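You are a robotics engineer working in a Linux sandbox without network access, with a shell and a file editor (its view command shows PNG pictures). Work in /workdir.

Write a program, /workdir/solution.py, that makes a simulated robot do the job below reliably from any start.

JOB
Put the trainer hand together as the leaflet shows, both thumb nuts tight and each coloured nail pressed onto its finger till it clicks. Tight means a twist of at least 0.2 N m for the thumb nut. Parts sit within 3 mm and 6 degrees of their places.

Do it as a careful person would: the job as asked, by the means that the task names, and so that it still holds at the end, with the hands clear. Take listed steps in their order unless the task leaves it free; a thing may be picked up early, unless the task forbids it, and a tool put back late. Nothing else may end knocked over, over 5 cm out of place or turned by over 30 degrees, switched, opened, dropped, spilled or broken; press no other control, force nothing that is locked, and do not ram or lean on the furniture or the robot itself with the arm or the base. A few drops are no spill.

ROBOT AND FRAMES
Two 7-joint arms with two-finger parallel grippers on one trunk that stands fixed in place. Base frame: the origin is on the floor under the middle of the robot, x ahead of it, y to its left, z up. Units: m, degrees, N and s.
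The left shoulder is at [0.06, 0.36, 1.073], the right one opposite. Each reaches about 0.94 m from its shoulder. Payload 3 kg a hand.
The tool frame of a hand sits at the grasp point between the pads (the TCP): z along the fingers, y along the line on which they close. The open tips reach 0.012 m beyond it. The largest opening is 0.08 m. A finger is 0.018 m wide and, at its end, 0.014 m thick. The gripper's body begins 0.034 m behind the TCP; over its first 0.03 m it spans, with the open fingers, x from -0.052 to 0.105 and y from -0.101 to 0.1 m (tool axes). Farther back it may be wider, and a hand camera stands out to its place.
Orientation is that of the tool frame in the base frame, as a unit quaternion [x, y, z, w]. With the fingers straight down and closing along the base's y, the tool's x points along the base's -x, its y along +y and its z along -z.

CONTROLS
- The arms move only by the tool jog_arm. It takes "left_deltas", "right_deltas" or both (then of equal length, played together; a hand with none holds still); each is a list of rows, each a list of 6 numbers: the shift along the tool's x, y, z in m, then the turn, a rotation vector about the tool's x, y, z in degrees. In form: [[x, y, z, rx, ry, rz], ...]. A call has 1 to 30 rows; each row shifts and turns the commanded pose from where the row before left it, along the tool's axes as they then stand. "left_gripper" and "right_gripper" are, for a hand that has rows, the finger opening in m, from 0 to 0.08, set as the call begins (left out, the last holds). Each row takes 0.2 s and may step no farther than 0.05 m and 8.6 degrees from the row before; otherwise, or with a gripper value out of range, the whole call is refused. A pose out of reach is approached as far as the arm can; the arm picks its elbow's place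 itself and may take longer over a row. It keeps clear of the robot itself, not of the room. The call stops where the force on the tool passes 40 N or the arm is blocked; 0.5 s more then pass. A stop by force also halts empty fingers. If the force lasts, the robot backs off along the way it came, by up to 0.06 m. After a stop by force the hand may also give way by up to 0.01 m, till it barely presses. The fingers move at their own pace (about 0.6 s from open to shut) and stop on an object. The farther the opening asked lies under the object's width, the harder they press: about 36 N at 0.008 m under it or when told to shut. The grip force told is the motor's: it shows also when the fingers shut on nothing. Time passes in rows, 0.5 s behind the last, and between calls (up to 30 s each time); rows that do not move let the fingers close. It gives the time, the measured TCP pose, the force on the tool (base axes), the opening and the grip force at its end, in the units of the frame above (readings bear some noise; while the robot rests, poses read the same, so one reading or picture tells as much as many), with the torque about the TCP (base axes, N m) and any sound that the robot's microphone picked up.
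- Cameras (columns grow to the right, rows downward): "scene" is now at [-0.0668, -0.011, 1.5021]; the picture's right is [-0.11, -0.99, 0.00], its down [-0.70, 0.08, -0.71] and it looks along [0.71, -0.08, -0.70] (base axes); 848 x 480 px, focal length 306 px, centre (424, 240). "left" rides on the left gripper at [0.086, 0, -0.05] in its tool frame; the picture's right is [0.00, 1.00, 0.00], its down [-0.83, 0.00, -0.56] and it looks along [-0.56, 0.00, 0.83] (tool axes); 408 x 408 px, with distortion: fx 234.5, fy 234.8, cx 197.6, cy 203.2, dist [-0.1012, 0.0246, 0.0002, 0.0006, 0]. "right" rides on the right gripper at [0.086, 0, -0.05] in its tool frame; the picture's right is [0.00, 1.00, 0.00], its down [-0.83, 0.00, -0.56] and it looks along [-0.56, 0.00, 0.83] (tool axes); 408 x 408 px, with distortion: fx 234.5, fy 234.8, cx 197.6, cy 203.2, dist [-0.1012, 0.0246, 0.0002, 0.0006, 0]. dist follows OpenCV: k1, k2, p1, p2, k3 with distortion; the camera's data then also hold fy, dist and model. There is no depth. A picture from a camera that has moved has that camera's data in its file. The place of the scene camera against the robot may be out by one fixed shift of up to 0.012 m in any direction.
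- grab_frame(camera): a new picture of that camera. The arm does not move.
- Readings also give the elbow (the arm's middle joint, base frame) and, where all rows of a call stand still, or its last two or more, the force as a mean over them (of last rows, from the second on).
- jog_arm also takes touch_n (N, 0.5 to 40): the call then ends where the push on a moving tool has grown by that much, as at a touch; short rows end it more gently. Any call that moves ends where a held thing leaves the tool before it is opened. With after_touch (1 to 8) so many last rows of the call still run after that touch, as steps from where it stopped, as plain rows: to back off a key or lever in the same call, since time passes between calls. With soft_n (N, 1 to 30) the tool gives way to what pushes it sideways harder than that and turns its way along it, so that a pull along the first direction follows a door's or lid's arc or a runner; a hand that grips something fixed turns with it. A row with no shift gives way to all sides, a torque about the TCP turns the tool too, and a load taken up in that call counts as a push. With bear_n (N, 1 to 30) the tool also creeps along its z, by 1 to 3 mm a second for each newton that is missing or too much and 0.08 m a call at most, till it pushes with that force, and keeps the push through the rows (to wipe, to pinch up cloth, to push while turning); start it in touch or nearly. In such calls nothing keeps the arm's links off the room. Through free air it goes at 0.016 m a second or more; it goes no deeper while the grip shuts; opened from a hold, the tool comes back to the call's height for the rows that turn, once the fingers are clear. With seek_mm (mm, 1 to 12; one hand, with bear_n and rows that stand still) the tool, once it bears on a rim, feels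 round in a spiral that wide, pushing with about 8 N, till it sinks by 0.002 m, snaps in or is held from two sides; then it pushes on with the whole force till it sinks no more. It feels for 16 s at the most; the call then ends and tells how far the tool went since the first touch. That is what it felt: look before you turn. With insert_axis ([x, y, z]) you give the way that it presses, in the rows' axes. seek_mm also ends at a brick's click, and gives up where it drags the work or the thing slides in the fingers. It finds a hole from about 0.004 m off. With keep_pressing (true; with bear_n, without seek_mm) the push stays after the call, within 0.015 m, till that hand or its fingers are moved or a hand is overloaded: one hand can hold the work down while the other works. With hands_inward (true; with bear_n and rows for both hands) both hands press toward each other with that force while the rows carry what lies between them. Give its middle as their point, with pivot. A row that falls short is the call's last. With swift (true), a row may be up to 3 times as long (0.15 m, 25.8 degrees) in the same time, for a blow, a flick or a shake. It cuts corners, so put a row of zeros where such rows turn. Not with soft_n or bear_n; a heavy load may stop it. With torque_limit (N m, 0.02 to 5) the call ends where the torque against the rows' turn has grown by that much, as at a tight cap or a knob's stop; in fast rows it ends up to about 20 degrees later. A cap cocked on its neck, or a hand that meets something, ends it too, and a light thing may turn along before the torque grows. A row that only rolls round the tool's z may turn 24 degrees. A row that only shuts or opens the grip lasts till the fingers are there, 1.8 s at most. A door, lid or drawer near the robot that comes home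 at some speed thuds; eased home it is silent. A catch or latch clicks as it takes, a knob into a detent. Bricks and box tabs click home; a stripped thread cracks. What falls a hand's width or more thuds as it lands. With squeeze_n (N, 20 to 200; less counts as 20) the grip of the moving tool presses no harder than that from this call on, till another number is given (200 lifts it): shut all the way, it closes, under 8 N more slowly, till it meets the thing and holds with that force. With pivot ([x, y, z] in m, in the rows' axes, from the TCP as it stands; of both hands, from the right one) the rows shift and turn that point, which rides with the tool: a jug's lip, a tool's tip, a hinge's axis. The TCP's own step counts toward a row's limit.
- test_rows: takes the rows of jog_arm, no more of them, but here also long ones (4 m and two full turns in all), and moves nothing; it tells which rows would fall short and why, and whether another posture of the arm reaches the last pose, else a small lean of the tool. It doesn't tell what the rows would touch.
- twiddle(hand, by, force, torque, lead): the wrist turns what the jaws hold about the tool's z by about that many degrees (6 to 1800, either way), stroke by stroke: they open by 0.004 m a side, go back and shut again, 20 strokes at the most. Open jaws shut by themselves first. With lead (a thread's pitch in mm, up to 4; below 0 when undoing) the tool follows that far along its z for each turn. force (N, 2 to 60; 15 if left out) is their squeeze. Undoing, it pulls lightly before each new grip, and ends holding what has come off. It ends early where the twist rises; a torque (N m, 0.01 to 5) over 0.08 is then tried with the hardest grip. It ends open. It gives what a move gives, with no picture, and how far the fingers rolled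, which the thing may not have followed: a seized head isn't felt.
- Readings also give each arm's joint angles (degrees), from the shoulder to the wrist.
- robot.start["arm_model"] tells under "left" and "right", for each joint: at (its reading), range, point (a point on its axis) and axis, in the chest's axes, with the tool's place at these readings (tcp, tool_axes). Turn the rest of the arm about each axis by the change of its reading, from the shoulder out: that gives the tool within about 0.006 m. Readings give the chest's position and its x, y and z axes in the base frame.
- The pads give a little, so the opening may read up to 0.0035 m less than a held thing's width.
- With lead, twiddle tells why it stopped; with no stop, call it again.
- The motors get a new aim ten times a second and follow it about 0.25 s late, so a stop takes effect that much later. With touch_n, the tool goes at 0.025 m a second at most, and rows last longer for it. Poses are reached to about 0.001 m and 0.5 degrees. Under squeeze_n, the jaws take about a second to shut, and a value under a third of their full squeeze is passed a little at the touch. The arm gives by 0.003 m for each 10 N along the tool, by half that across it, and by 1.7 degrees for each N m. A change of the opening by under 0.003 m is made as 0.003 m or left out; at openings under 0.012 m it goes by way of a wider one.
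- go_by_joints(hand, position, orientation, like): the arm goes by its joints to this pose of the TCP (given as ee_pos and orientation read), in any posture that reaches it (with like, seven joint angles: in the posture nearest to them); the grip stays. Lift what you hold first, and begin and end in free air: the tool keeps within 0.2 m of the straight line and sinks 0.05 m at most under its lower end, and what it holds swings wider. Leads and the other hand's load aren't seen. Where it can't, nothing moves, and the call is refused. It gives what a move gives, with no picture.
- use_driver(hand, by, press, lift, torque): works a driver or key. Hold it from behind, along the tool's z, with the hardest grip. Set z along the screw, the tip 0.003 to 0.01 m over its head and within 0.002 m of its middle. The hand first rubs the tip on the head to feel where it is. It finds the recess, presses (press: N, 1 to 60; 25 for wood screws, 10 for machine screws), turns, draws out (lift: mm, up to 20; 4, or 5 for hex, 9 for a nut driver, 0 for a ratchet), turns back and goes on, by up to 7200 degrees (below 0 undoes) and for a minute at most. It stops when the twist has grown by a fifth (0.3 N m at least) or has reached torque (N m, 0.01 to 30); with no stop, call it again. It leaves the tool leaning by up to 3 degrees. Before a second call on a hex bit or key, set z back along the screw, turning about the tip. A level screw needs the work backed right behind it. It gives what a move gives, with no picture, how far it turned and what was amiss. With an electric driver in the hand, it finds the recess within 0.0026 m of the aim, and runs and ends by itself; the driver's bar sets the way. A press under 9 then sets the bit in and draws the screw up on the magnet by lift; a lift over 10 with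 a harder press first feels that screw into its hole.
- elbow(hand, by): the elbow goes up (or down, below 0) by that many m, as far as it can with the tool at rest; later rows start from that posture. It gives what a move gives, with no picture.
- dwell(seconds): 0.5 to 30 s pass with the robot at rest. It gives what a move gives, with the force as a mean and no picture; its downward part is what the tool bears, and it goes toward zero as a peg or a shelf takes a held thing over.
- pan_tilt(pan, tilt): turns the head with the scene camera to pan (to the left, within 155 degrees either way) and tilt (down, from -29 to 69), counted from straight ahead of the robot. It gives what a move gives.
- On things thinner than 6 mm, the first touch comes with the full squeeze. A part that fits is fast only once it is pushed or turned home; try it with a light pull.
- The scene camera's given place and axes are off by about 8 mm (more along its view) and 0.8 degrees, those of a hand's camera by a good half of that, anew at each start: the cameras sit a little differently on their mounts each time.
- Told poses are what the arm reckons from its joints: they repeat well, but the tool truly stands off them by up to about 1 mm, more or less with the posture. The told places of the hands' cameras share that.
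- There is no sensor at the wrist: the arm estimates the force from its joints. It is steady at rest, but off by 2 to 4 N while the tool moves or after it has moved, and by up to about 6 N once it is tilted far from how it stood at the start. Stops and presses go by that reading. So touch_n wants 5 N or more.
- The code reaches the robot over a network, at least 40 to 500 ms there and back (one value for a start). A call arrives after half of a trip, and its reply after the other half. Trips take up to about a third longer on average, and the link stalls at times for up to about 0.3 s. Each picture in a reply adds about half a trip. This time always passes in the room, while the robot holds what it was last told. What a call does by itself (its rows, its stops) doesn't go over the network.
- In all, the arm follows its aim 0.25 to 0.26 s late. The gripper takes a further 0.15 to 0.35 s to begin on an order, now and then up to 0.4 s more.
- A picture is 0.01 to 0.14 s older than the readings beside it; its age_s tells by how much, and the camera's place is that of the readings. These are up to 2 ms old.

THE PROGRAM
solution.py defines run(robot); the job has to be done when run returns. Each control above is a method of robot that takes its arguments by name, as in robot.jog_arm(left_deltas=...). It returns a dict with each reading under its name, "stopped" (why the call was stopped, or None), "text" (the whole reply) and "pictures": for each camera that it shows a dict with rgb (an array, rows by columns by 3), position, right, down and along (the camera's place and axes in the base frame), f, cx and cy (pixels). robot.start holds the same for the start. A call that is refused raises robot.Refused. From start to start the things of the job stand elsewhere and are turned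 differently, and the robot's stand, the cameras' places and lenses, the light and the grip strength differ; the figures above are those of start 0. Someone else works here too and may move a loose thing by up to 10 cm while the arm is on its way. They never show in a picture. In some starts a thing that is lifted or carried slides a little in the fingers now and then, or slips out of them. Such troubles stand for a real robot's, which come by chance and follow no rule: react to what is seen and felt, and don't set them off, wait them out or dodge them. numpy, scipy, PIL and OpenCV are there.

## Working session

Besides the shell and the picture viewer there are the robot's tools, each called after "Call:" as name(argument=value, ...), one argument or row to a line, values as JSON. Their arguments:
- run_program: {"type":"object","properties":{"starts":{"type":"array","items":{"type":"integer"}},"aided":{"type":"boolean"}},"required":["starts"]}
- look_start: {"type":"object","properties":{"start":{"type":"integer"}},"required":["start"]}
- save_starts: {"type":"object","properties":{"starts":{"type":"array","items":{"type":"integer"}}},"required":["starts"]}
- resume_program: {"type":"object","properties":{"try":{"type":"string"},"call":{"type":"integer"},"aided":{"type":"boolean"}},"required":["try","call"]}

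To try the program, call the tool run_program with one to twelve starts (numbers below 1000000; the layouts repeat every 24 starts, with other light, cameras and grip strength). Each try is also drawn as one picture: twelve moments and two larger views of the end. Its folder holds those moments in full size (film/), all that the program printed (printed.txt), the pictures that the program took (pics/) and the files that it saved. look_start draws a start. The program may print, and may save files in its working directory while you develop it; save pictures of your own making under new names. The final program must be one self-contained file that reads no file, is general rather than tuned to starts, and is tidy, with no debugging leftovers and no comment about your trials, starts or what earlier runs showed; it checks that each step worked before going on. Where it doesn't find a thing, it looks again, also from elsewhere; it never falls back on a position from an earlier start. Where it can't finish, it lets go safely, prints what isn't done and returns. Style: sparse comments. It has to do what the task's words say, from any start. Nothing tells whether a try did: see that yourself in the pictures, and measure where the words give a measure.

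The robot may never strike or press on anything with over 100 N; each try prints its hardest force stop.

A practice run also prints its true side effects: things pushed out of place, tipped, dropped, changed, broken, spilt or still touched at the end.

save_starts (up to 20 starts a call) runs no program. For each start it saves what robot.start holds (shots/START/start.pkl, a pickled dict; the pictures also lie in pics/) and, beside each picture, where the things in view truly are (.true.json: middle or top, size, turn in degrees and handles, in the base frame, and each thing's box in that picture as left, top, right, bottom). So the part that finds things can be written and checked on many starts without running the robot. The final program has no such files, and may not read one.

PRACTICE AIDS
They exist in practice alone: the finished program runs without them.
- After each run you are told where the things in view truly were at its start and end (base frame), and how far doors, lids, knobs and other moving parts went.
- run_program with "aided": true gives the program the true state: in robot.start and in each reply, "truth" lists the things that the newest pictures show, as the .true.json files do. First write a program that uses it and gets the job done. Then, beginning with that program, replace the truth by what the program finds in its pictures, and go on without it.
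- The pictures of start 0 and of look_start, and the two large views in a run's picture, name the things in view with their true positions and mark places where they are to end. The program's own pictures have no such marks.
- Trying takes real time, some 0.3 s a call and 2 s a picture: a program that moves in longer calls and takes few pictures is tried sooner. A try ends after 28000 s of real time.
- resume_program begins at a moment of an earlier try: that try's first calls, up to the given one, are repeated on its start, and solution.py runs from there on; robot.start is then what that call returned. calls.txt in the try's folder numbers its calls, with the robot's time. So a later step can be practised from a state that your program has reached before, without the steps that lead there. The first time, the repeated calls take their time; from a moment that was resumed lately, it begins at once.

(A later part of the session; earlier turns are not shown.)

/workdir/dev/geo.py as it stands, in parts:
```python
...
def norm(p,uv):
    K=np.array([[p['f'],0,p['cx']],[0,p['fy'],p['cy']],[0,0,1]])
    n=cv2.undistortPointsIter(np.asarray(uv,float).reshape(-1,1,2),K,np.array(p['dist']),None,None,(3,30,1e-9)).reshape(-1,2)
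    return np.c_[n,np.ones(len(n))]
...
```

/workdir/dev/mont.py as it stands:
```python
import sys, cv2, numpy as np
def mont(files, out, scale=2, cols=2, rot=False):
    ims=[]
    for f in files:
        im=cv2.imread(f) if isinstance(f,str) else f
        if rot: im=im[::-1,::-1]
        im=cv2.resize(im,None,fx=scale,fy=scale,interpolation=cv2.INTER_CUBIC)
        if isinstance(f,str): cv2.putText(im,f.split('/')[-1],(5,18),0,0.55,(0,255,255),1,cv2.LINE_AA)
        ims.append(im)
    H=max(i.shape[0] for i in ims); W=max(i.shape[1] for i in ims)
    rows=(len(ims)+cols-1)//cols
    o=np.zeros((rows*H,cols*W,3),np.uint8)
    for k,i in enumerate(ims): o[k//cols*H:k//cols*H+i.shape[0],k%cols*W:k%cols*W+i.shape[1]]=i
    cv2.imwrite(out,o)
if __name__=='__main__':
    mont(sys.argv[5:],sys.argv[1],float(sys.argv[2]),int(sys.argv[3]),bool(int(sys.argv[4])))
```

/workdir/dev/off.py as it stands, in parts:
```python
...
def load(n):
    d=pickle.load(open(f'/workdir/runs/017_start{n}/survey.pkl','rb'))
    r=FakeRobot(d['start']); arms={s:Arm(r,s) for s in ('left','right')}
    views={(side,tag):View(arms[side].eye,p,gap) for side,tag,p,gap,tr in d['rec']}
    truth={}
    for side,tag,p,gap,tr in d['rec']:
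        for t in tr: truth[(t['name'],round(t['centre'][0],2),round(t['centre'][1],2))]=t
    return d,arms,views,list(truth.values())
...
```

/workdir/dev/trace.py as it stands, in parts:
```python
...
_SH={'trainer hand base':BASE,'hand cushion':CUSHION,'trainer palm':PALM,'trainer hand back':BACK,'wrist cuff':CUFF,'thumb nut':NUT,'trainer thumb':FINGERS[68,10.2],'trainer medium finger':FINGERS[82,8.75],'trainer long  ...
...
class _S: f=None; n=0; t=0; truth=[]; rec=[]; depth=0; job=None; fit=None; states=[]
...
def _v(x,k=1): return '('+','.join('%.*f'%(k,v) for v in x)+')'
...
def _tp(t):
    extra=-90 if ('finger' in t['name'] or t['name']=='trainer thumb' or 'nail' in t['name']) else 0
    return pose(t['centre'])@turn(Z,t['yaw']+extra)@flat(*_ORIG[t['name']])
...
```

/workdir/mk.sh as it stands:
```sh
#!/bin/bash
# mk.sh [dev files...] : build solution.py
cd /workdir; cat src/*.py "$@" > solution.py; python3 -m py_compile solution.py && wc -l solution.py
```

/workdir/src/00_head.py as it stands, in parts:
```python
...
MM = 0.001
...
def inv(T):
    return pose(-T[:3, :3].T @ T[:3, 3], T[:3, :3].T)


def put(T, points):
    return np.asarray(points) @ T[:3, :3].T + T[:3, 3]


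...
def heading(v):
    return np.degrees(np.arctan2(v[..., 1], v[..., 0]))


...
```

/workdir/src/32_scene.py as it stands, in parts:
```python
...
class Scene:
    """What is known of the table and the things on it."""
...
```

```bash
cd /workdir && cat dev/trace.py dev/fin.py dev/nails.py dev/tl2.py dev/sum.py
```

```text
# ======== dev tracer
import pickle as _pk, time as _tm, traceback as _tb
_ORIG={'trainer hand base':(12.5,31,-37),'hand cushion':(0,-18.7,-4.8),'trainer palm':(5.7,-17.1,-11),'trainer hand back':(5.7,-17.1,-5.5),'wrist cuff':(0,0,-10.4),'thumb nut':(0,0,-7)}
_SH={'trainer hand base':BASE,'hand cushion':CUSHION,'trainer palm':PALM,'trainer hand back':BACK,'wrist cuff':CUFF,'thumb nut':NUT,'trainer thumb':FINGERS[68,10.2],'trainer medium finger':FINGERS[82,8.75],'trainer long finger':FINGERS[96,8.75],'trainer short finger':FINGERS[66,8.75]}
for _n,_L in (('trainer thumb',68),('trainer medium finger',82),('trainer long finger',96),('trainer short finger',66)): _ORIG[_n]=(-(_L-7.5)/2,0,-7.4)
for _c in NAILS: _ORIG[_c+' trainer nail']=(-4.7,0,-2.8); _SH[_c+' trainer nail']=NAILS[_c]
class _S: f=None; n=0; t=0; truth=[]; rec=[]; depth=0; job=None; fit=None; states=[]
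def _say(*a):
    _S.f.write('%4d %5.0f '%(_S.n,_S.t)+' '*_S.depth+' '.join(str(x) for x in a)+'\n'); _S.f.flush()
def _v(x,k=1): return '('+','.join('%.*f'%(k,v) for v in x)+')'
def _vs_truth(shape,T):
    ts=[t for t in _S.truth if _SH.get(t['name']) is shape]
    if not ts: return ''
    if T is None: return 'true '+' '.join(_v(np.array(t['centre'])/MM,0)+'t%d'%t['tilt'] for t in ts)
    cs=[put(T,-np.array(_ORIG[t['name']])*MM) for t in ts]; k=int(np.argmin([np.linalg.norm(c-t['centre']) for c,t in zip(cs,ts)])); t=ts[k]
    ex=-90 if ('finger' in t['name'] or t['name']=='trainer thumb' or 'nail' in t['name']) else 0
    dy=wrap(heading(T[:3,0])-t['yaw']-ex); dy=0 if shape is NUT else wrap(2*dy)/2 if shape is CUFF else dy
    return 'err'+_v((cs[k]-t['centre'])/MM)+' yaw%.1f tilt %.0f/%d'%(dy,np.degrees(np.arccos(np.clip(T[2,2],-1,1))),t['tilt'])
class _Spy:
    def __init__(s,r): s.r=r; s.start=r.start; s.Refused=r.Refused
    def __getattr__(s,name):
        def call(**k):
            try: r=getattr(s.r,name)(**k)
            except s.r.Refused as e: _say('REFUSED',name,e); raise
            _S.n+=1; _S.t=r.get('time_s',_S.t)
            if r.get('truth') and r.get('pictures'): _S.truth=r['truth']
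            _S.rec.append((name,k,{a:({c:{x:y for x,y in p.items() if x!='rgb'} for c,p in b.items()} if a=='pictures' else b) for a,b in r.items() if a!='text'}))
            if r.get('stopped') or r.get('heard') or name=='twiddle':
                h=k.get('hand') or ('left' if 'left_deltas' in k else 'right')
                _say('~',name,{a:b for a,b in k.items() if a in('touch_n','bear_n','by')},str(r.get('stopped')).split('; the commanded')[0].replace('the force on the tool changed by as much as was asked','touch').replace('stopped in ','')[:130],'HEARD '+str(r['heard']) if r.get('heard') else '','F',_v(r[h+'_force'],0),'z%.1f'%(r[h+'_ee_pos'][2]*1000-740),'gap%.1f'%(r[h+'_finger_gap']*1000),[b for a,b in r.items() if 'went' in a or 'rolled' in a])
            return r
        return call
_fit_init=Fit.__init__
def _init(s,*a,**k): _fit_init(s,*a,**k); _S.fit=s; _S.fits.append(s)
_S.fits=[]; Fit.__init__=_init
def _state(j):
    sc=j.scene
    return dict(edge=sc.edge,base=sc.base,boards=[sc.boards[b] for b in BOARDS],parts=[(p.T,p.last,p.mounted,list(p.tried),p.placed,p.fast) for p in sc.parts],eyes=[(a.eye.on_tool,a.eye.mount,a.eye.datum,a.eye.white) for a in j.arms],aims=[a.aim for a in j.arms],shoulders=[a.shoulder for a in j.arms],active=j.arms.index(j.active))
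def _hold(h): return '%s %s G%s lean%.0f/%.0f open%.0f room%.1f c%.1f%s'%(h.part.name,h.arm.side[0],_v(h.G[:3,3]/MM,0),lean(h.start) if h.start is not None else -1,lean(h.G),(h.opening-h.width)/MM,h.room/MM,h.cost,'' if h.square else ' unsquare')
def _wrap(name,pre=None,post=None):
    old=getattr(Job,name)
    def new(j,*a,**k):
        if name in('mount','inspect','pick','look_in_hand','bring','put_down'): _S.states.append((name,getattr(a[0],'name',None) or a[0].part.name,_S.n,_state(j),getattr(a[0],'G',None)))
        c=pre(j,*a) if pre else None
        if isinstance(c,str): _say(name,c)
        _S.depth+=1; _S.fits=[]
        try: r=old(j,*a,**k)
        except Exception as e: _S.depth-=1; _say(name,'!!',type(e).__name__,e); raise
        _S.depth-=1
        if post: _say(name,post(j,r,c,*a))
        return r
    setattr(Job,name,new)
def _insp(j,r,c,p,*a):
    f=[f for f in _S.fits if f.T is p.T] or sorted([f for f in _S.fits if hasattr(f,'merit')],key=lambda f:-f.merit)[:1]
    s='%s %s '%(p.name,r)+('score%.2f n%d area%.0f '%(f[0].score,f[0].count,f[0].area) if f else '')+_vs_truth(p.shape,p.T if r else None)
    if r:
        m=j.misplacement(p)
        riv=[g.merit for g in _S.fits if hasattr(g,'merit') and (g.shape is not p.shape or g.T[:3,2]@p.T[:3,2]<.7)]
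        s+=' seat(%.1f,%.1f,%.1f)'%(m[0]/MM,m[1]/MM,m[2]) if m[0]<.02 else ' at'+_v(p.centre/MM,0)+(' gap%.2f'%(f[0].merit-max(riv)) if riv and f else '')
    return s
def _hand(j,r,G,h):
    d=log(G@inv(h.G)); f=_S.fits[0]
    return 'score%s n%d moved%s%s '%('/'.join('%.2f'%g.score for g in _S.fits),f.count,_v(d[:3]/MM),_v(np.degrees(d[3:])))+_vs_truth(h.part.shape,h.arm.at@inv(h.G))
_wrap('mount',lambda j,p:p.name)
_wrap('inspect',None,_insp)
_wrap('pick',lambda j,h:_hold(h))
_wrap('grasp',lambda j,h,T:'look score%.2f n%d corr%s'%(_S.fit.score,_S.fit.count,_v((T[:3,3]-h.start[:3,3])/MM)),lambda j,r,c,h,T:'gap%.1f F%s'%(h.arm.gap/MM,_v(h.arm.force,0)))
_wrap('look_in_hand',lambda j,h:h.G,_hand)
_wrap('place',lambda j,h,r:'lift%.1f lean%.0f play%.0f c%.1f'%(r.goal[2,3]/MM,lean(j.scene.base@h.part.seat@r.goal@h.G),r.play/MM,r.cost))
_wrap('thread',lambda j,a,T,h:(_S.fit.score,_S.fit.count,_aim(j,a,T)),lambda j,r,c,a,T,h:'%s off%s F%s | hover base %.2f n%d %s'%(r,_v((a.arm.at[:3,3]-T[:3,3])/MM),_v(a.arm.force,0),*c))
def _tp(t):
    extra=-90 if ('finger' in t['name'] or t['name']=='trainer thumb' or 'nail' in t['name']) else 0
    return pose(t['centre'])@turn(Z,t['yaw']+extra)@flat(*_ORIG[t['name']])
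def _true(shape,near):
    ts=[t for t in _S.truth if _SH.get(t['name']) is shape]
    return min(ts,key=lambda t:np.linalg.norm(near-t['centre'])) if ts else None
def _aim(j,h,T):
    # true miss (seat frame) if the tool goes to T, from the truth in the last picture
    p=h.part; seat=j.scene.base@p.seat; mid=put(seat,p.shape.centre); t=_true(p.shape,mid); host=p.host.shape if p.host else BASE; u=_true(host,mid)
    if t is None or u is None or _S.looked is None: return ''
    goal=_tp(u)@inv(p.host.drawn if p.host else ALONE)@p.drawn
    now=_tp(t)[:3,3]+T[:3,3]-_S.looked[h.arm.side]
    return 'miss'+_v((seat[:3,:3].T@(now-goal[:3,3]))[:2]/MM)
_S.looked={}
_look=Arm.look
def _lk(a): _S.looked[a.side]=a.at[:3,3].copy(); return _look(a)
Arm.look=_lk
_wrap('press_on',lambda j,h:(_S.fit.score,_S.fit.count,_aim(j,h,j.scene.base@h.part.seat@h.G)),lambda j,r,c,h:'%s fast=%s off%s F%s | hover base %.2f n%d %s'%(r,h.part.fast,_v(put(inv(j.scene.base@h.part.seat),(h.arm.at@inv(h.G))[:3,3])/MM),_v(h.arm.force,0),*c))
def _pr(j,r,c,a,force,free,floor):
    o=put(inv(j.scene.base@a.load.part.seat),(a.at@inv(a.load.G))[:3,3])/MM if a.load else (a.at[:3,3]-(0,0,floor))/MM
    return 'to%d at%s F%.1f h%.1f'%(force,_v(o),a.force[2]-free,o[2]+.285*(a.force[2]-free))
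_wrap('press',None,_pr)
_wrap('press_home',None,lambda j,r,c,n:str(r))
_wrap('nudge',lambda j,p,n:'%s %s shift%s lean%.0f c%.1f'%(p.name,n.arm.side[0],_v(n.shift/MM,0),lean(n.start),n.cost))
_wrap('track_base',None,lambda j,r,c,v:'%s score%.2f n%d '%(r,_S.fit.score,_S.fit.count)+_vs_truth(BASE,j.scene.base))
_wrap('calibrate',None,lambda j,r,c,v:'%s score%.2f mount%s '%(r,_S.fit.score,_v(v[0].eye.mount[:3,3]/MM))+_vs_truth(BASE,j.scene.base))
_wrap('feel_table',None,lambda j,r,c,a:'%.1f'%(a.eye.datum[2,3]/MM))
_wrap('survey',None,lambda j,r,c:'edge %s missing %s shift %s'%(_v(j.scene.edge,3),[p.name for p in j.scene.parts if p.T is None],_v(base_shift(j.scene,j.arms)/MM,0)))
_wrap('put_down',lambda j,h:_hold(h),lambda j,r,c,h:'at'+_v(h.part.centre/MM,0))
_wrap('hand_over',lambda j,h:'',lambda j,r,c,h:_hold(r))
_wrap('tighten',None,lambda j,r,c,n:str(r))
_wrap('recover',lambda j,*a:'')
_wrap('draw_base_near',None,lambda j,r,c:'rest '+_v(base_shift(j.scene,j.arms)/MM,0))
_wrap('bring'); _wrap('review')
_job_init=Job.__init__
def _ji(j,r): _job_init(j,r); _S.job=j; _hook(j)
Job.__init__=_ji
def _hook(j): pass
def _restore(j,st):
    sc=j.scene; sc.edge,sc.base=st['edge'],st['base']; sc.boards=dict(zip(BOARDS,st['boards']))
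    for p,(T,last,m,tried,*r) in zip(sc.parts,st['parts']):
        p.T,p.last,p.mounted,p.tried=T,last,m,list(tried)
        if r: p.placed,p.fast=r
    for a,e,aim,sh in zip(j.arms,st['eyes'],st['aims'],st['shoulders']): a.eye.on_tool,a.eye.mount,a.eye.datum,a.eye.white=e; a.aim=aim; a.shoulder=sh; a.read(a.reply)
    j.active=j.arms[st['active']]
_run=run
def run(robot):
    _S.f=open('trace.txt','w'); _S.truth=robot.start.get('truth') or []; t0=_tm.process_time()
    if len(robot.start.get('pictures',{}))<3:
        st=robot.dwell(seconds=.5); st['pictures']={h:robot.grab_frame(camera=h)['pictures'][h] for h in ('left','right')}; st['arm_model']={h:{'point':[[.06,y,0]]} for h,y in (('left',.36),('right',-.36))}; robot.start=st
    try: _run(_Spy(robot))
    except Exception: _say(_tb.format_exc()); print(_tb.format_exc()[-400:])
    finally:
        _pk.dump(dict(start={a:b for a,b in robot.start.items() if a!='text'},rec=_S.rec,states=_S.states),open('rec.pkl','wb'))
        print('sim %.0f s, cpu %.0f s, calls %d'%(_S.t,_tm.process_time()-t0,_S.n))
# true seat errors over time (aided runs): python3 dev/fin.py RUN
exec(open('/workdir/dev/rp.py').read())
def eye_err(truth):
    b=[t for t in truth if t['name']=='trainer hand base']
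    if not b: return {}
    B=true_pose(b[0]); out={}
    for p in PARTS:
        for t in truth:
            if _SH.get(t['name']) is p.shape:
                c=put(inv(B@p.seat),t['centre'])+np.array(_ORIG[t['name']])*MM
                if np.linalg.norm(c[:2])<.012 and abs(c[2])<.009:
                    O=inv(B@p.seat)@true_pose(t); dy=wrap(heading(O[:3,0])); dy=0 if p.shape is NUT else wrap(2*dy)/2 if p.shape is CUFF else dy
                    out[p.name]=(np.linalg.norm(c[:2])/MM,c[2]/MM,dy,t['tilt'],np.linalg.norm(O[:2,3])/MM if p.shape is not CUFF else 0)
    return out
PARTS=Scene().parts
if __name__=='__main__':
  for d in sorted(glob.glob(f'/workdir/runs/{sys.argv[1]}_start*'),key=lambda d:int(d.split('start')[1])):
    rec=pickle.load(open(d+'/rec.pkl','rb'))['rec']; last={}; ev=[]
    for i,(n,k,r) in enumerate(rec):
        if n=='grab_frame' and r.get('truth'):
            for name,e in eye_err(r['truth']).items():
                if 'finger' in name or name=='thumb':
                    off=e[4]>3.6
                    if name in last and (last[name][4]>3.6)!=off and e[3]<4 and abs(e[1])<1.5: ev.append('%s %s@%d'%(name[:5],'OFF' if off else 'on',i+1))
                    if e[3]>=4 or abs(e[1])>=1.5: continue
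                last[name]=e
    worst=max(last.items(),key=lambda x:x[1][0])
    print(d.split('/')[-1],len(last),'worst %s %.1f'%(worst[0],worst[1][0]),'| bad:',[(n,*[round(float(v),1) for v in e]) for n,e in last.items() if e[0]>2.6 or abs(e[1])>1.8 or abs(e[2])>4.5 or e[4]>3.6],ev)
import sys,glob,re
for d in sorted(glob.glob(f'/workdir/runs/{sys.argv[1]}_start*'),key=lambda d:int(d.split('start')[1])):
    out=[]; hs=[]; name=''
    for l in open(d+'/trace.txt'):
        m=re.search(r'mount (\w+) nail',l)
        if m: name=m[1][:2]
        m=re.search(r'press to(\d+) at\S+ F(\S+) h(\S+)',l)
        if m: hs.append((int(m[1]),float(m[2]),float(m[3])))
        m=re.search(r'press_on (\w+) fast=(\w+).*?(miss\S+)?$',l.strip())
        if m:
            lo=[h for h in hs if h[0]==6]; out.append('%s%s h%.1f n%d F%.0f%s'%(name,(m[3] or '')[4:],lo[0][2] if lo else -9,len(lo),hs[-1][1] if hs else 0,'' if m[2]=='True' else '?' if m[1]=='True' else 'X')); hs=[]
        if 'press_home' in l: out.append('home'+l.split()[-1][0]); hs=[]
    print(d.split('start')[1],' | '.join(out))
exec(open('/workdir/dev/fin.py').read().split("if __name__")[0])
for arg in sys.argv[1:]:
    run,name,a,b=arg.split(':'); a,b=int(a),int(b); rec=pickle.load(open(f'/workdir/runs/{run}/rec.pkl','rb'))['rec']; p=[p for p in PARTS if p.name==name][0]
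    print('==',arg); palm=None; S=None; s=[]
    for i,(n,k,r) in enumerate(rec[:b]):
        if n=='grab_frame' and r.get('truth'):
            for t in r['truth']:
                if t['name']=='trainer palm': palm=true_pose(t); pt=t['tilt']
            if palm is None or i<a-12: continue
            S=palm@inv(p.host.drawn)@p.drawn
            for t in r['truth']:
                O=inv(S)@true_pose(t) if _SH.get(t['name']) is p.shape else None
                if O is not None and np.linalg.norm(O[:3,3])<.016: s.append('\n %d eye%s yaw%.0f tilt%d\n'%(i+1,_v(O[:3,3]/MM),heading(O[:3,0]),t['tilt']))
        elif i>=a and S is not None and n=='jog_arm':
            h='left' if 'left_deltas' in k else 'right'; F=S[:3,:3].T@r[h+'_force']; P=(put(inv(S),r[h+'_ee_pos']))/MM
            if F[2]>4 or np.hypot(*F[:2])>4: s.append('%s%s%s'%(_v(P),_v(F,0),'!' if r.get('heard') else ''))
    print(' '.join(s)[-1500:].replace('\n \n','\n'))
# one block per run: oddities of the trace and true final errors
import sys,glob,re
for d in sorted(glob.glob(f'/workdir/runs/{sys.argv[1]}_start*'),key=lambda d:int(d.split('start')[1])):
    n=int(d.split('start')[1]); L=open(d+'/trace.txt').read().split('\n')
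    print('==',n,'layout',n%24,'|',' | '.join(open(d+'/printed.txt').read().strip().split('\n')[-2:]))
    out=[]
    for l in L:
        if re.search(r'(pick|place|hand_over|put_down|review|nudge) !!|bring !! Lost|inspect .* False|thread False|press_on False|fast=False|press_home|tighten False|REFUSED|Traceback|Error|thud|crack|pop|nudge |put_down at|hand_over \w|blocked|40 N|track_base False|calibrate False|missing \[.+\]',l): out.append(re.sub(r'\s+',' ',l.strip())[:int(sys.argv[2]) if len(sys.argv)>2 else 90])
    print('\n'.join('   '+o for o in out))
```

```bash
cd /workdir && python3 dev/sum.py 026 130
```

```text
== 48 layout 0 | The trainer hand is together. | sim 2019 s, cpu 127 s, calls 919
   79 171 nudge cushion l shift(-18,-18,0) lean28 c8.3
   147 308 put_down at(650,150,747)
   164 356 put_down at(790,150,755)
   180 383 thread False off(0.6,0.4,6.7) F(-0,0,-0) | hover base 0.73 n578 miss(-0.7,-1.0)
   187 392 thread False off(0.1,-0.0,7.9) F(-0,1,2) | hover base 0.75 n567 miss(-2.5,1.1)
   194 401 thread False off(0.6,-0.4,7.7) F(-1,0,2) | hover base 0.74 n566 miss(-1.7,-2.0)
   201 410 thread False off(-0.1,0.5,8.2) F(-0,-0,0) | hover base 0.75 n573 miss(-4.5,-0.4)
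   208 419 thread False off(-0.3,0.4,7.8) F(-1,0,1) | hover base 0.72 n570 miss(-3.4,1.3)
   215 428 thread False off(0.4,0.2,9.2) F(0,-1,1) | hover base 0.73 n567 miss(-1.7,-2.0)
   221 442 put_down at(790,150,755)
   471 1104 put_down at(650,-150,749)
   585 1468 press_on True fast=False off(1.9,0.8,6.9) F(0,-1,1) | hover base 0.48 n213 miss(1.8,-0.9)
   601 1497 press_home True
   622 1530 place !! Trouble the part slipped out of the grip
   685 1632 press_on True fast=False off(1.4,-1.3,3.8) F(0,-1,-0) | hover base 0.69 n259
   701 1660 press_home True
   857 1925 press_on False fast=False off(2.4,-1.9,1.6) F(0,-3,7) | hover base 0.65 n250 miss(-0.6,0.4)
== 51 layout 3 | The trainer hand is together. | sim 1167 s, cpu 84 s, calls 632
   213 324 put_down at(630,-225,750)
   218 328 nudge ring finger r shift(14,1,-0) lean0 c0.5
== 53 layout 5 | The trainer hand is together. | sim 1433 s, cpu 89 s, calls 643
   201 379 nudge ring finger r shift(-23,-11,0) lean24 c6.4
   338 794 inspect rear nut False score0.00 n220 area-601 true (730,12,803)t0 (728,189,755)t0
== 55 layout 7 | The trainer hand is together. | sim 1987 s, cpu 114 s, calls 998
   208 312 place !! Trouble the part slipped out of the grip
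   218 324 nudge ring finger r shift(-17,-18,0) lean0 c0.1
   308 453 hand_over cuff r G(0,0,24) lean-1/0 open-28 room0.0 c3.5
   313 468 put_down at(810,-225,758)
   345 508 inspect front nut False score0.00 n220 area-600 true (749,262,755)t0 (659,374,755)t0
   388 906 tighten False
   488 1367 press_on True fast=False off(1.1,-0.2,4.9) F(-2,-2,0) | hover base 0.57 n252 miss(1.5,-1.0)
   504 1386 press_home True
   576 1482 press_on True fast=False off(2.8,2.2,4.5) F(-2,-0,-0) | hover base 0.73 n301 miss(0.1,-0.5)
   626 1539 press_on True fast=False off(1.6,0.1,4.3) F(-2,-0,-0) | hover base 0.73 n270 miss(2.3,-1.8)
   643 1558 press_home False
   688 1611 press_on True fast=False off(1.6,0.6,3.3) F(-1,-1,0) | hover base 0.74 n280 miss(5.2,-0.2)
   706 1631 press_home False
   747 1679 press_on True fast=False off(1.6,-0.1,5.5) F(-2,-0,1) | hover base 0.71 n286 miss(3.2,-0.2)
   763 1697 press_home True
   907 1881 place !! Trouble the part slipped out of the grip
   928 1911 put_down at(610,150,743)
== 56 layout 8 | The trainer hand is together. | sim 1383 s, cpu 98 s, calls 658
   220 384 nudge ring finger r shift(0,-105,0) lean28 c8.7
   230 409 inspect ring finger False score0.09 n353 area-880 true (907,-430,750)t62 (649,-26,781)t0
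   238 420 nudge ring finger r shift(-20,-77,0) lean24 c7.3
   246 439 inspect ring finger False score0.40 n390 area1204 true (880,-493,748)t0 (649,-26,781)t0
   254 448 nudge ring finger r shift(-50,-0,0) lean24 c5.3
== 60 layout 12 | The trainer hand is together. | sim 1773 s, cpu 85 s, calls 909
   419 1020 press_on True fast=False off(2.5,1.9,7.2) F(2,2,0) | hover base 0.55 n227 miss(-0.1,-0.1)
   430 1038 inspect thumb False score0.70 n176 area55 true (695,81,781)t0
   488 1133 press_on False fast=False off(2.7,-1.4,1.0) F(-2,1,7) | hover base 0.54 n205 miss(1.2,-1.3)
   552 1232 press_on True fast=False off(1.0,3.6,3.0) F(3,0,0) | hover base 0.54 n202 miss(0.0,0.3)
   727 1506 press_on False fast=False off(2.5,-1.1,1.6) F(-0,-1,6) | hover base 0.55 n349 miss(0.1,0.6)
== 62 layout 14 | The trainer hand is together. | sim 1449 s, cpu 90 s, calls 711
   386 786 hand_over rear nut l G(1,5,-1) lean21/147 open12 room2.8 c4.2
   391 799 put_down at(730,75,760)
   445 1054 place !! Trouble the part slipped out of the grip
   467 1089 put_down at(690,75,751)
== 64 layout 16 | Not done: rear nut, purple nail, blue nail, teal nail, red nail, yellow nail | sim 1553 s, cpu 201 s, calls 833
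   216 389 hand_over ring finger l G(60,0,14) lean-1/0 open-18 room0.0 c2.7
   222 424 put_down at(590,-175,747)
   370 806 inspect rear nut False score0.50 n222 area105 true (707,-17,803)t0 (763,-22,814)t0
   379 818 inspect rear nut False score0.46 n98 area324 true (707,-17,803)t0 (763,-22,814)t0
   401 859 nudge rear nut r shift(-1,-14,-0) lean0 c0.5
   409 873 inspect rear nut False score0.58 n94 area343 true (707,-17,803)t0 (763,-22,814)t0
   417 882 inspect rear nut False score0.00 n193 area-514 true (707,-17,803)t0 (763,-22,814)t0
   439 925 nudge rear nut r shift(1,14,0) lean0 c0.4
   447 939 inspect rear nut False score0.48 n88 area346 true (707,-17,803)t0 (763,-22,814)t0
   455 948 nudge rear nut r shift(-1,-14,-0) lean0 c0.4
   463 961 inspect rear nut False score0.39 n124 area284 true (707,-17,803)t0 (763,-22,814)t0
   472 973 inspect rear nut False score0.00 n214 area-531 true (707,-17,803)t0 (763,-22,814)t0
   494 1012 nudge rear nut r shift(1,14,0) lean0 c0.4
   502 1025 inspect rear nut False score0.30 n147 area195 true (707,-17,803)t0 (763,-22,814)t0
   510 1032 nudge rear nut r shift(1,14,0) lean0 c0.4
   518 1045 nudge rear nut r shift(1,14,0) lean0 c0.4
   526 1058 nudge rear nut r shift(2,-14,0) lean0 c0.6
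   534 1070 nudge rear nut r shift(2,-14,-0) lean0 c0.6
   542 1081 nudge rear nut r shift(-2,14,0) lean0 c0.6
   550 1094 nudge rear nut r shift(-2,14,-0) lean0 c0.6
   558 1108 nudge rear nut r shift(2,-14,0) lean0 c0.6
   566 1119 nudge rear nut r shift(2,-14,-0) lean0 c0.6
   574 1130 nudge rear nut r shift(2,-14,-0) lean0 c0.6
   582 1140 inspect rear nut False score0.50 n82 area349 true (707,-17,803)t0 (763,-22,814)t0
   591 1152 inspect rear nut False score0.00 n215 area-551 true (707,-17,803)t0 (763,-22,814)t0
   613 1191 nudge rear nut r shift(2,-14,0) lean0 c0.6
   621 1202 nudge rear nut r shift(-1,-14,-0) lean0 c0.5
   629 1216 nudge rear nut r shift(-1,-14,-0) lean0 c0.5
   637 1228 nudge rear nut r shift(-2,14,0) lean0 c0.6
   645 1242 nudge rear nut r shift(1,14,0) lean0 c0.4
   653 1255 nudge rear nut r shift(2,-14,0) lean0 c0.6
   661 1266 nudge rear nut r shift(-2,14,0) lean0 c0.6
   669 1279 inspect rear nut False score0.53 n91 area332 true (707,-17,803)t0 (763,-22,814)t0
   677 1287 nudge rear nut r shift(-1,-14,-0) lean0 c0.5
   685 1300 nudge rear nut r shift(1,14,0) lean0 c0.4
   693 1312 nudge rear nut r shift(1,14,0) lean0 c0.4
   701 1325 inspect rear nut False score0.51 n90 area338 true (707,-17,803)t0 (763,-22,814)t0
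   709 1332 nudge rear nut r shift(-1,-14,-0) lean0 c0.5
   717 1346 inspect rear nut False score0.48 n85 area342 true (707,-17,803)t0 (763,-22,814)t0
   725 1354 inspect rear nut False score0.31 n190 area212 true (707,-17,803)t0 (763,-22,814)t0
   747 1394 nudge rear nut r shift(-2,14,-0) lean0 c0.6
   755 1407 nudge rear nut r shift(1,14,0) lean0 c0.4
   763 1420 nudge rear nut r shift(2,-14,0) lean0 c0.6
   771 1433 nudge rear nut r shift(-2,14,0) lean0 c0.6
   779 1446 inspect rear nut False score0.42 n72 area164 true (707,-17,803)t0 (763,-22,814)t0
   787 1454 inspect rear nut False score0.41 n77 area130 true (707,-17,803)t0 (763,-22,814)t0
   809 1496 inspect rear nut False score0.42 n71 area148 true (707,-17,803)t0 (763,-22,814)t0
   831 1548 inspect rear nut False score0.39 n76 area141 true (707,-17,803)t0 (763,-22,814)t0
== 65 layout 17 | The trainer hand is together. | sim 1546 s, cpu 113 s, calls 812
   69 134 place !! Trouble the part slipped out of the grip
   80 147 pick !! Trouble the cushion has moved
   98 176 ~ jog_arm {'bear_n': 8} row 2 (left hand): the force on the tool passed its limit at 40 N (the readings are from after the 
   142 243 put_down !! Trouble the part slipped out of the grip
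   165 285 hand_over thumb l G(53,0,14) lean-1/0 open-20 room0.0 c2.7
   167 294 ~ jog_arm {} row 15 (left hand): the held thing left the tool HEARD thud F (0,1,-0) z187.4 gap0.0 []
   167 294 put_down !! Trouble the part slipped out of the grip
   278 463 put_down at(670,175,747)
   562 1192 press_on False fast=False off(3.6,-1.0,3.4) F(-3,-1,8) | hover base 0.69 n329
   571 1207 put_down at(610,175,743)
   679 1362 press_on True fast=False off(-2.8,2.3,5.6) F(2,0,0) | hover base 0.68 n256 miss(-1.1,-0.4)
   696 1390 press_home True
== 67 layout 19 | The trainer hand is together. | sim 1787 s, cpu 140 s, calls 968
   166 285 hand_over little finger l G(45,0,14) lean-1/0 open-18 room0.0 c2.3
   173 309 put_down at(590,-100,747)
   194 354 hand_over little finger r G(31,0,14) lean-1/0 open-18 room0.0 c0.8
   201 378 put_down at(590,-75,747)
   205 382 inspect little finger False score0.88 n406 area1412 true (848,-250,759)t7
   209 387 inspect little finger False score0.00 n341 area-1169 true (848,-250,759)t7
   217 395 inspect little finger False score0.22 n349 area622 true (848,-250,759)t7
   239 433 inspect little finger False score0.00 n355 area-1228 true (848,-250,759)t7
   280 502 thread False off(-0.4,0.3,12.5) F(-1,0,-1) | hover base 0.67 n638 miss(1.6,-0.5)
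   287 508 thread False off(0.3,-0.2,13.8) F(0,0,-2) | hover base 0.64 n638 miss(1.3,-0.2)
   294 515 thread False off(-0.1,-0.3,13.8) F(-0,-1,1) | hover base 0.64 n634 miss(3.5,0.1)
   301 521 thread False off(-0.2,0.1,14.4) F(-1,-2,0) | hover base 0.64 n630 miss(1.4,0.1)
   308 528 thread False off(-0.1,0.2,14.6) F(0,-0,-1) | hover base 0.67 n631 miss(1.7,1.3)
   315 534 thread False off(-0.3,0.2,14.4) F(0,-1,-0) | hover base 0.64 n632 miss(2.3,-3.3)
   322 551 put_down at(610,-225,747)
   338 571 thread False off(-0.2,0.2,7.4) F(-1,-0,-1) | hover base 0.67 n638 miss(-2.3,-0.8)
   368 621 hand_over middle finger l G(67,0,14) lean-1/0 open-18 room0.0 c2.7
   373 638 put_down at(730,250,755)
   445 742 thread False off(0.5,-0.7,1.7) F(0,-4,3) | hover base 0.56 n367 miss(-1.6,2.1)
   451 748 thread False off(0.7,-0.9,1.6) F(-0,-3,1) | hover base 0.54 n369 miss(-2.1,-0.7)
   457 754 thread False off(0.2,0.0,1.6) F(1,-1,2) | hover base 0.57 n366 miss(-0.3,-0.6)
   463 760 thread False off(0.3,0.5,1.5) F(1,-3,2) | hover base 0.59 n353 miss(-4.9,-0.5)
   556 878 hand_over !! Trouble the part slipped out of the grip
   581 925 hand_over cuff l G(0,0,19) lean-1/0 open-60 room0.0 c0.9
   587 942 put_down at(610,125,750)
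   600 959 place !! Trouble the part slipped out of the grip
   623 998 hand_over cuff r G(0,0,24) lean-1/0 open-28 room0.0 c3.5
   628 1013 put_down at(630,125,750)
== 68 layout 20 |  | sim 820 s, cpu 78 s, calls 453
   130 219 thread False off(0.0,-0.4,12.6) F(-1,2,4) | hover base 0.78 n530 miss(1.4,-0.2)
   137 225 thread False off(0.4,-0.4,13.9) F(-1,0,2) | hover base 0.77 n540 miss(2.3,-1.3)
   144 231 thread False off(-0.3,0.3,14.2) F(-1,2,4) | hover base 0.74 n533 miss(4.8,-0.8)
   151 237 thread False off(0.3,-0.5,14.0) F(-1,1,2) | hover base 0.71 n532 miss(2.1,-2.3)
   158 243 thread False off(0.7,-0.1,15.6) F(-0,2,2) | hover base 0.69 n541 miss(3.7,-1.4)
   165 249 thread False off(0.6,0.2,14.9) F(1,0,2) | hover base 0.69 n529 miss(3.8,-3.6)
   173 267 put_down at(650,75,747)
   192 301 thread False off(0.7,0.3,5.0) F(-0,1,3) | hover base 0.68 n499 miss(-0.5,-2.0)
   382 552 place !! Trouble the part slipped out of the grip
   432 792 place !! Trouble the part slipped out of the grip
   451 816 place !! Trouble the base has moved
   453 820 ~ jog_arm {} row 13 (left hand): the held thing left the tool HEARD thud F (0,2,1) z176.6 gap0.0 []
   453 820 recover !! TypeError <lambda>() takes 1 positional argument but 2 were given
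   453 820 mount !! TypeError <lambda>() takes 1 positional argument but 2 were given
   453 820 Traceback (most recent call last):
   Traceback (most recent call last):
   Traceback (most recent call last):
   TypeError: <lambda>() takes 1 positional argument but 2 were given
== 71 layout 23 | The trainer hand is together. | sim 1448 s, cpu 101 s, calls 698
   206 366 put_down at(730,-150,747)
   587 1288 place !! Trouble the base has moved
   598 1317 put_down at(630,150,743)
   680 1427 track_base False score0.39 n502 err(0.0,-0.8,0.0) yaw0.2 tilt 0/0
   688 1435 track_base False score0.42 n457 err(-0.3,-0.7,0.0) yaw-0.0 tilt 0/0
```

```bash
cd /workdir && python3 dev/nails.py 026; python3 dev/fin.py 026
```

```text
48 pu(1.8,-0.9) h2.9 n10 F26? | homeT | bl h2.9 n7 F27? | homeT | te(-0.4,-1.2) h2.4 n1 F15 | re(-0.1,-0.6) h1.8 n6 F21 | ye(-0.6,0.4) h4.3 n13 F6X | ye(3.5,1.0) h3.1 n6 F17
51 pu(2.2,-0.8) h4.1 n1 F11 | bl(-0.2,-0.2) h4.6 n4 F12 | te(-3.2,-1.1) h4.6 n8 F14 | re(-1.5,-0.1) h6.0 n4 F13 | ye(-0.8,-0.2) h2.0 n1 F12
53 pu(0.4,-1.5) h2.8 n10 F20 | bl h5.0 n4 F16 | te(-0.2,-0.8) h2.5 n1 F13 | re(1.3,-1.1) h2.0 n1 F15 | ye(-0.7,-1.1) h4.3 n8 F12
55 pu(1.5,-1.0) h3.7 n4 F26? | homeT | bl(0.1,-0.5) h2.4 n12 F26? | bl(2.3,-1.8) h3.9 n4 F27? | homeF | bl(5.2,-0.2) h4.1 n4 F26? | homeF | bl(3.2,-0.2) h3.8 n4 F27? | homeT | te(-1.2,-0.2) h5.7 n4 F11 | re(1.8,0.1) h2.1 n12 F25 | ye(-1.3,-0.5) h4.7 n4 F16
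56 pu(-0.8,-0.7) h2.8 n1 F11 | bl(-0.5,0.4) h5.8 n7 F22 | te(-1.2,-0.4) h5.4 n4 F17 | re(-0.2,0.0) h3.9 n1 F13 | ye(-0.3,0.7) h5.6 n4 F14
60 pu(-0.1,-0.1) h4.4 n10 F26? | pu(1.2,-1.3) h3.1 n13 F6X | pu(0.0,0.3) h2.1 n10 F26? | pu(0.5,-1.1) h4.0 n8 F19 | bl(0.0,1.4) h3.5 n7 F18 | te(0.1,0.6) h3.1 n13 F5X | te(-0.5,-0.3) h2.0 n12 F20 | re(-0.6,-0.0) h5.3 n4 F18 | ye(-0.9,1.8) h5.6 n4 F16
62 pu(-0.4,-0.4) h5.7 n4 F12 | bl h4.4 n13 F13 | te(-0.7,-0.5) h2.6 n1 F13 | re(0.7,-1.3) h3.0 n1 F16 | ye(-0.2,0.5) h5.2 n4 F11
64 
65 pu(1.9,0.4) h2.1 n7 F22 | bl h7.7 n13 F6X | bl h3.1 n1 F14 | te(-1.1,-0.4) h6.2 n12 F25? | homeT | re(1.2,-0.4) h3.9 n1 F14 | ye(-1.1,-0.9) h5.7 n7 F13
67 pu(-0.5,-0.0) h5.2 n4 F13 | bl h4.2 n5 F15 | te(-0.6,1.0) h4.1 n5 F15 | re(-0.7,1.1) h2.8 n1 F12 | ye(-0.6,1.2) h4.6 n4 F9
68 
71 pu(1.3,-0.3) h3.1 n13 F21 | bl h3.2 n10 F17 | te(1.6,-1.1) h3.6 n1 F14 | re(1.2,0.2) h2.3 n1 F15 | ye(1.1,-0.8) h3.4 n1 F14
026_start48 15 worst ring finger 6.9 | bad: [('ring finger', 6.9, 0.8, 7.0, 0.0, 10.1), ('cuff', 2.0, 1.5, 5.0, 0.0, 0.0), ('yellow nail', 5.1, 0.4, 0.0, 0.0, 5.1)] ['ring  OFF@861']
026_start51 16 worst index finger 2.5 | bad: [] []
026_start53 15 worst red nail 2.0 | bad: [] []
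026_start55 16 worst little finger 4.1 | bad: [('little finger', 4.1, -0.2, -11.0, 0.0, 9.3), ('purple nail', 3.2, 0.4, -1.0, 0.0, 3.1)] ['littl OFF@580']
026_start56 16 worst little finger 2.4 | bad: [] []
026_start60 16 worst middle finger 6.6 | bad: [('middle finger', 6.6, -0.2, 6.0, 0.0, 10.5), ('teal nail', 3.6, 0.4, 0.0, 0.0, 3.6)] ['middl OFF@791']
026_start62 15 worst middle finger 2.9 | bad: [('middle finger', 2.9, -0.2, -0.0, 0.0, 2.9)] []
026_start64 11 worst cushion 1.8 | bad: [('rear nut', 1.8, 7.1, 0.0, 0.0, 1.8)] []
026_start65 15 worst middle finger 5.5 | bad: [('thumb', 4.4, -0.2, 12.0, 0.0, 10.5), ('middle finger', 5.5, -0.2, 5.0, 0.0, 8.6), ('purple nail', 3.6, 0.4, 2.0, 0.0, 3.6), ('teal nail', 3.1, 0.4, 4.0, 0.0, 3.2)] ['thumb OFF@501', 'middl OFF@683']
026_start67 15 worst index finger 3.7 | bad: [('index finger', 3.7, -0.2, 6.0, 0.0, 7.5)] ['index OFF@894']
026_start68 10 worst little finger 2.0 | bad: [] []
026_start71 15 worst back 1.6 | bad: [] []
```

```bash
cd /workdir && awk '$1>=872 && $1<=900' runs/026_start67/trace.txt | cut -c1-170; python3 dev/tl2.py "026_start67:index finger:875:900" "026_start55:little finger:515:582"; grep -l seek_mm runs/*/calls.txt | head -30 | tr '\n' ' '; cat dev/rp.py | head -30; cat dev/res.py
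```

```text
 872  1664     track_base True score0.59 n525 err(-0.2,0.8,0.0) yaw0.4 tilt 0/0
 872  1664    inspect index finger True score0.81 n276 area1170 err(0.8,0.2,0.0) yaw0.5 tilt 1/0 seat(1.2,0.0,1.6)
 872  1664   pick red nail r G(2,0,13) lean1/0 open12 room13.2 c1.8
 874  1667    grasp look score0.84 n51 corr(-0.0,0.1,-0.0)
 877  1672    grasp gap14.9 F(-1,0,-1)
 878  1673   place lift0.0 lean0 play6 c1.9
 881  1677    look_in_hand score0.61/0.63/0.62 n28 moved(-0.1,-0.3,-0.1)(-0.0,-0.2,-0.1) err(0.0,-0.3,0.8) yaw-0.1 tilt 0/1
 887  1686     press to6 at(0.7,1.4,1.1) F6.1 h2.8
 889  1688      ~ jog_arm {} None HEARD snap F (-6,-8,14) z57.8 gap14.9 []
 889  1688     press to16 at(1.4,1.6,-0.0) F11.5 h3.3
 890  1690    press_on True fast=True off(1.2,0.8,1.8) F(1,-6,-3) | hover base 0.64 n265 miss(-0.7,1.1)
 896  1696   track_base True score0.57 n471 err(-0.2,1.1,0.0) yaw0.2 tilt 0/0
 896  1696  inspect red nail True score0.87 n120 area303 err(0.6,0.4,-0.3) yaw0.1 tilt 0/1 seat(2.6,1.1,0.4)
 896  1696 mount yellow nail
 900  1700  inspect yellow nail True score0.94 n118 area334 err(-0.2,0.7,1.0) yaw0.1 tilt 2/0 at(691,-250,764) gap0.34
== 026_start67:index finger:875:900

 864 eye(0.7,-0.6,-0.5) yaw-1 tilt0
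 866 eye(0.7,-0.6,-0.5) yaw-1 tilt0
 868 eye(0.7,-0.6,-0.5) yaw-1 tilt0
 870 eye(0.7,-0.6,-0.5) yaw-1 tilt0
 872 eye(0.7,-0.6,-0.5) yaw-1 tilt0
 874 eye(0.7,-0.6,-0.5) yaw-1 tilt0
 881 eye(0.7,-0.6,-0.5) yaw-1 tilt0
 (71.1,0.5,25.3)(4,1,1) (71.0,0.5,25.0)(5,2,4) (71.0,0.7,24.8)(5,1,7) (70.9,1.0,24.8)(5,0,8) (70.8,1.2,24.5)(6,-1,12) (71.6,1.2,23.7)(9,-4,14)! (71.3,0.4,25.5)(6,2,-3) 
 894 eye(0.2,-6.3,0.5) yaw6 tilt1
 896 eye(0.2,-6.3,0.5) yaw6 tilt1
 898 eye(0.2,-6.3,0.5) yaw6 tilt1
 900 eye(0.2,-6.3,0.5) yaw6 tilt1

== 026_start55:little finger:515:582

 506 eye(-0.5,-1.0,-0.5) yaw-1 tilt0
 508 eye(-0.5,-1.0,-0.5) yaw-1 tilt0
 510 eye(-0.5,-1.0,-0.5) yaw-1 tilt0
 512 eye(-0.5,-1.0,-0.5) yaw-1 tilt0
 514 eye(-0.5,-1.0,-0.5) yaw-1 tilt0
 516 eye(-0.5,-1.0,-0.5) yaw-1 tilt0
 518 eye(-0.5,-1.0,-0.5) yaw-1 tilt0
 525 eye(-0.5,-1.0,-0.5) yaw-1 tilt0
 (53.1,-2.8,23.8)(4,2,4) (53.0,-2.9,23.7)(5,2,6) (52.9,-3.0,23.6)(7,3,10) (52.8,-3.1,23.4)(9,3,14) (54.0,-3.1,24.0)(2,2,6) (51.1,-2.5,25.9)(3,1,5) (53.6,-1.2,24.0)(3,0,5) (52.5,-4.2,24.7)(2,1,6) (53.0,-1.4,24.7)(5,1,2) (53.3,-1.2,24.0)(7,1,3) (53.2,-1.3,23.9)(8,1,4) (53.2,-1.4,23.8)(8,1,6) (54.3,-3.9,24.5)(3,2,5) (54.9,-1.7,23.6)(1,-1,4) (55.1,-1.6,23.5)(0,-1,6) (50.0,-4.2,26.4)(3,1,4) (53.1,0.4,25.6)(2,1,4) (53.0,0.4,25.5)(3,1,6) (53.3,-5.3,24.4)(5,2,7) (55.1,-1.3,24.4)(2,-0,6) (55.1,-1.3,24.4)(4,-0,10) (55.1,-1.3,24.1)(7,1,15) (55.0,-1.3,23.0)(7,1,18) (54.2,-1.0,22.9)(8,2,21) (53.9,-1.1,22.8)(7,2,23) (53.6,-1.3,22.6)(7,2,25) 
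 580 eye(-2.1,8.6,-0.5) yaw-11 tilt0
 582 eye(-2.1,8.6,-0.5) yaw-11 tilt0

# helpers to load a traced run
import pickle, glob, sys, time, json, os
src=''.join(open(f).read() for f in sorted(glob.glob('/workdir/src/*.py')))
exec(compile(src,'src','exec'))
_t=open('/workdir/dev/trace.py').read()
exec(_t[:_t.index('class _S:')]); exec(_t[_t.index('def _v(x'):_t.index('class _Spy')]); exec(_t[_t.index('def _restore'):_t.index('_run=run')])
class _S: truth=[]
sys.path.insert(0,'/workdir/dev')
from mont import mont
from PIL import Image
np.set_printoptions(suppress=True,linewidth=200)
def true_pose(t):
    extra=-90 if ('finger' in t['name'] or t['name']=='trainer thumb' or 'nail' in t['name']) else 0
    return pose(t['centre'])@turn(Z,t['yaw']+extra)@flat(*_ORIG[t['name']])
class Run:
    def __init__(s,name):
        s.dir=glob.glob(f'/workdir/runs/{name}')[0]; d=pickle.load(open(s.dir+'/rec.pkl','rb')); s.rec=d['rec']; s.states=d['states']; s.start=d['start']; s.job=Job(s)
        s.shots=[i+1 for i,(n,k,r) in enumerate(s.rec) if n=='grab_frame']
        s.files=[f for f in sorted(glob.glob(s.dir+'/pics/*.png'),key=lambda f:int(os.path.basename(f).split('_')[0])) if not os.path.basename(f).startswith('000')]
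        s.files=s.files[len(s.files)-len(s.shots):]
    def state(s,n):
        st=[x for x in s.states if x[2]<=n][-1]; _restore(s.job,st[3]); return st
    def part(s,name): return next(p for p in s.job.scene.parts if p.name==name)
    def view(s,n):
        _,k,r=s.rec[n-1]; side=k['camera']; arm=s.job.arms[side=='right']; arm.read(s.rec[n-2][2])
        p=dict(r['pictures'][side]); p['rgb']=np.array(Image.open(s.files[s.shots.index(n)]).convert('RGB')); _S.truth=r.get('truth') or []
        v=View(arm.eye,p,arm.gap); v.truth=_S.truth; v.arm=arm; v.at=arm.at; return v
    def shots_after(s,n,k): return [i for i in s.shots if i>n][:k]
def draw(v,things,scale=3,crop=True,held=False,pad=25):
    im=cv2.resize(np.clip(v.rgb,0,255).astype(np.uint8)[...,::-1].copy(),None,fx=scale,fy=scale,interpolation=cv2.INTER_CUBIC); allp=[]
# usage: python3 dev/res.py RUN CALL  -> dev/_state.py (restores the job's state at that call)
import pickle,sys,base64,zlib
d=pickle.load(open(f'/workdir/runs/{sys.argv[1]}/rec.pkl','rb')); n=int(sys.argv[2])
st=[x for x in d['states'] if x[2]<=n][-1]; print(st[:3])
open('/workdir/dev/_state.py','w').write(f"import base64,zlib\n_ST=_pk.loads(zlib.decompress(base64.b64decode({base64.b64encode(zlib.compress(pickle.dumps(st[3])))!r})))\ndef _hook(j): _restore(j,_ST)\nJob.survey=lambda j:None\nJob.draw_base_near=lambda j:None\n")
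```

```bash
cd /workdir && cat > dev/replay.py <<'EOF'
# usage: python3 dev/replay.py RUN A B 'finger name'  -> dev/_replay.py (replays calls A+1..B with a picture after each)
import pickle,sys
run,a,b,name=sys.argv[1],int(sys.argv[2]),int(sys.argv[3]),sys.argv[4]
rec=pickle.load(open(f'/workdir/runs/{run}/rec.pkl','rb'))['rec']
calls=[(n,k) for n,k,r in rec[a:b] if n!='grab_frame']
side='left' if 'left_deltas' in calls[0][1] else 'right'
open('/workdir/dev/_replay.py','w').write(f'''
_CALLS={calls!r}
_P=[p for p in Scene().parts if p.name=={name!r}][0]
def _show(robot,r,tag):
    tr=robot.grab_frame(camera={side!r})['truth']
    palm=[t for t in tr if t['name']=='trainer palm']
    if palm and not hasattr(_S,'S'): _S.S=_tp(palm[0])@inv(_P.host.drawn)@_P.drawn
    S=_S.S; s=''
    for t in tr:
        O=inv(S)@_tp(t) if t['name'] in _SH else None
        if _SH.get(t['name']) is _P.shape and np.linalg.norm(O[:3,3])<.016: s+=' eye%s y%.0f t%d'%(_v(O[:3,3]/MM),heading(O[:3,0]),t['tilt'])
        if 'trainer nail' in t['name'] and abs(O[1,3])<.009 and O[2,3]>.005: s+=' nail%s y%.0f t%d'%(_v(O[:3,3]/MM),heading(O[:3,0]),t['tilt'])
    print(tag,_v(put(inv(S),r[{side!r}+'_ee_pos'])/MM),'F',_v(S[:3,:3].T@r[{side!r}+'_force'],0),'M',_v(S[:3,:3].T@r[{side!r}+'_ft_torque'],2),'g%.1f'%(r[{side!r}+'_finger_gap']*1000),r.get('heard') or '',s)
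def run(robot):
    for i,(n,k) in enumerate(_CALLS):
        _show(robot,getattr(robot,n)(**k),i)
''')
print(len(calls),side)
EOF
python3 dev/replay.py 026_start67 881 893 'index finger' && ./mk.sh dev/trace.py dev/_replay.py; sed -n 879,893p runs/026_start67/calls.txt | cut -c1-150
```

```text
12 right
2150 solution.py
879 1674.2 s jog_arm
880 1677.2 s jog_arm
881 1677.4 s grab_frame
882 1678.5 s jog_arm
883 1679.9 s jog_arm
884 1682.0 s jog_arm
885 1683.2 s jog_arm
886 1684.5 s jog_arm
887 1685.8 s jog_arm
888 1687.0 s jog_arm
889 1688.3 s jog_arm
890 1689.5 s jog_arm
891 1691.6 s jog_arm
892 1692.7 s jog_arm
893 1694.8 s jog_arm
```

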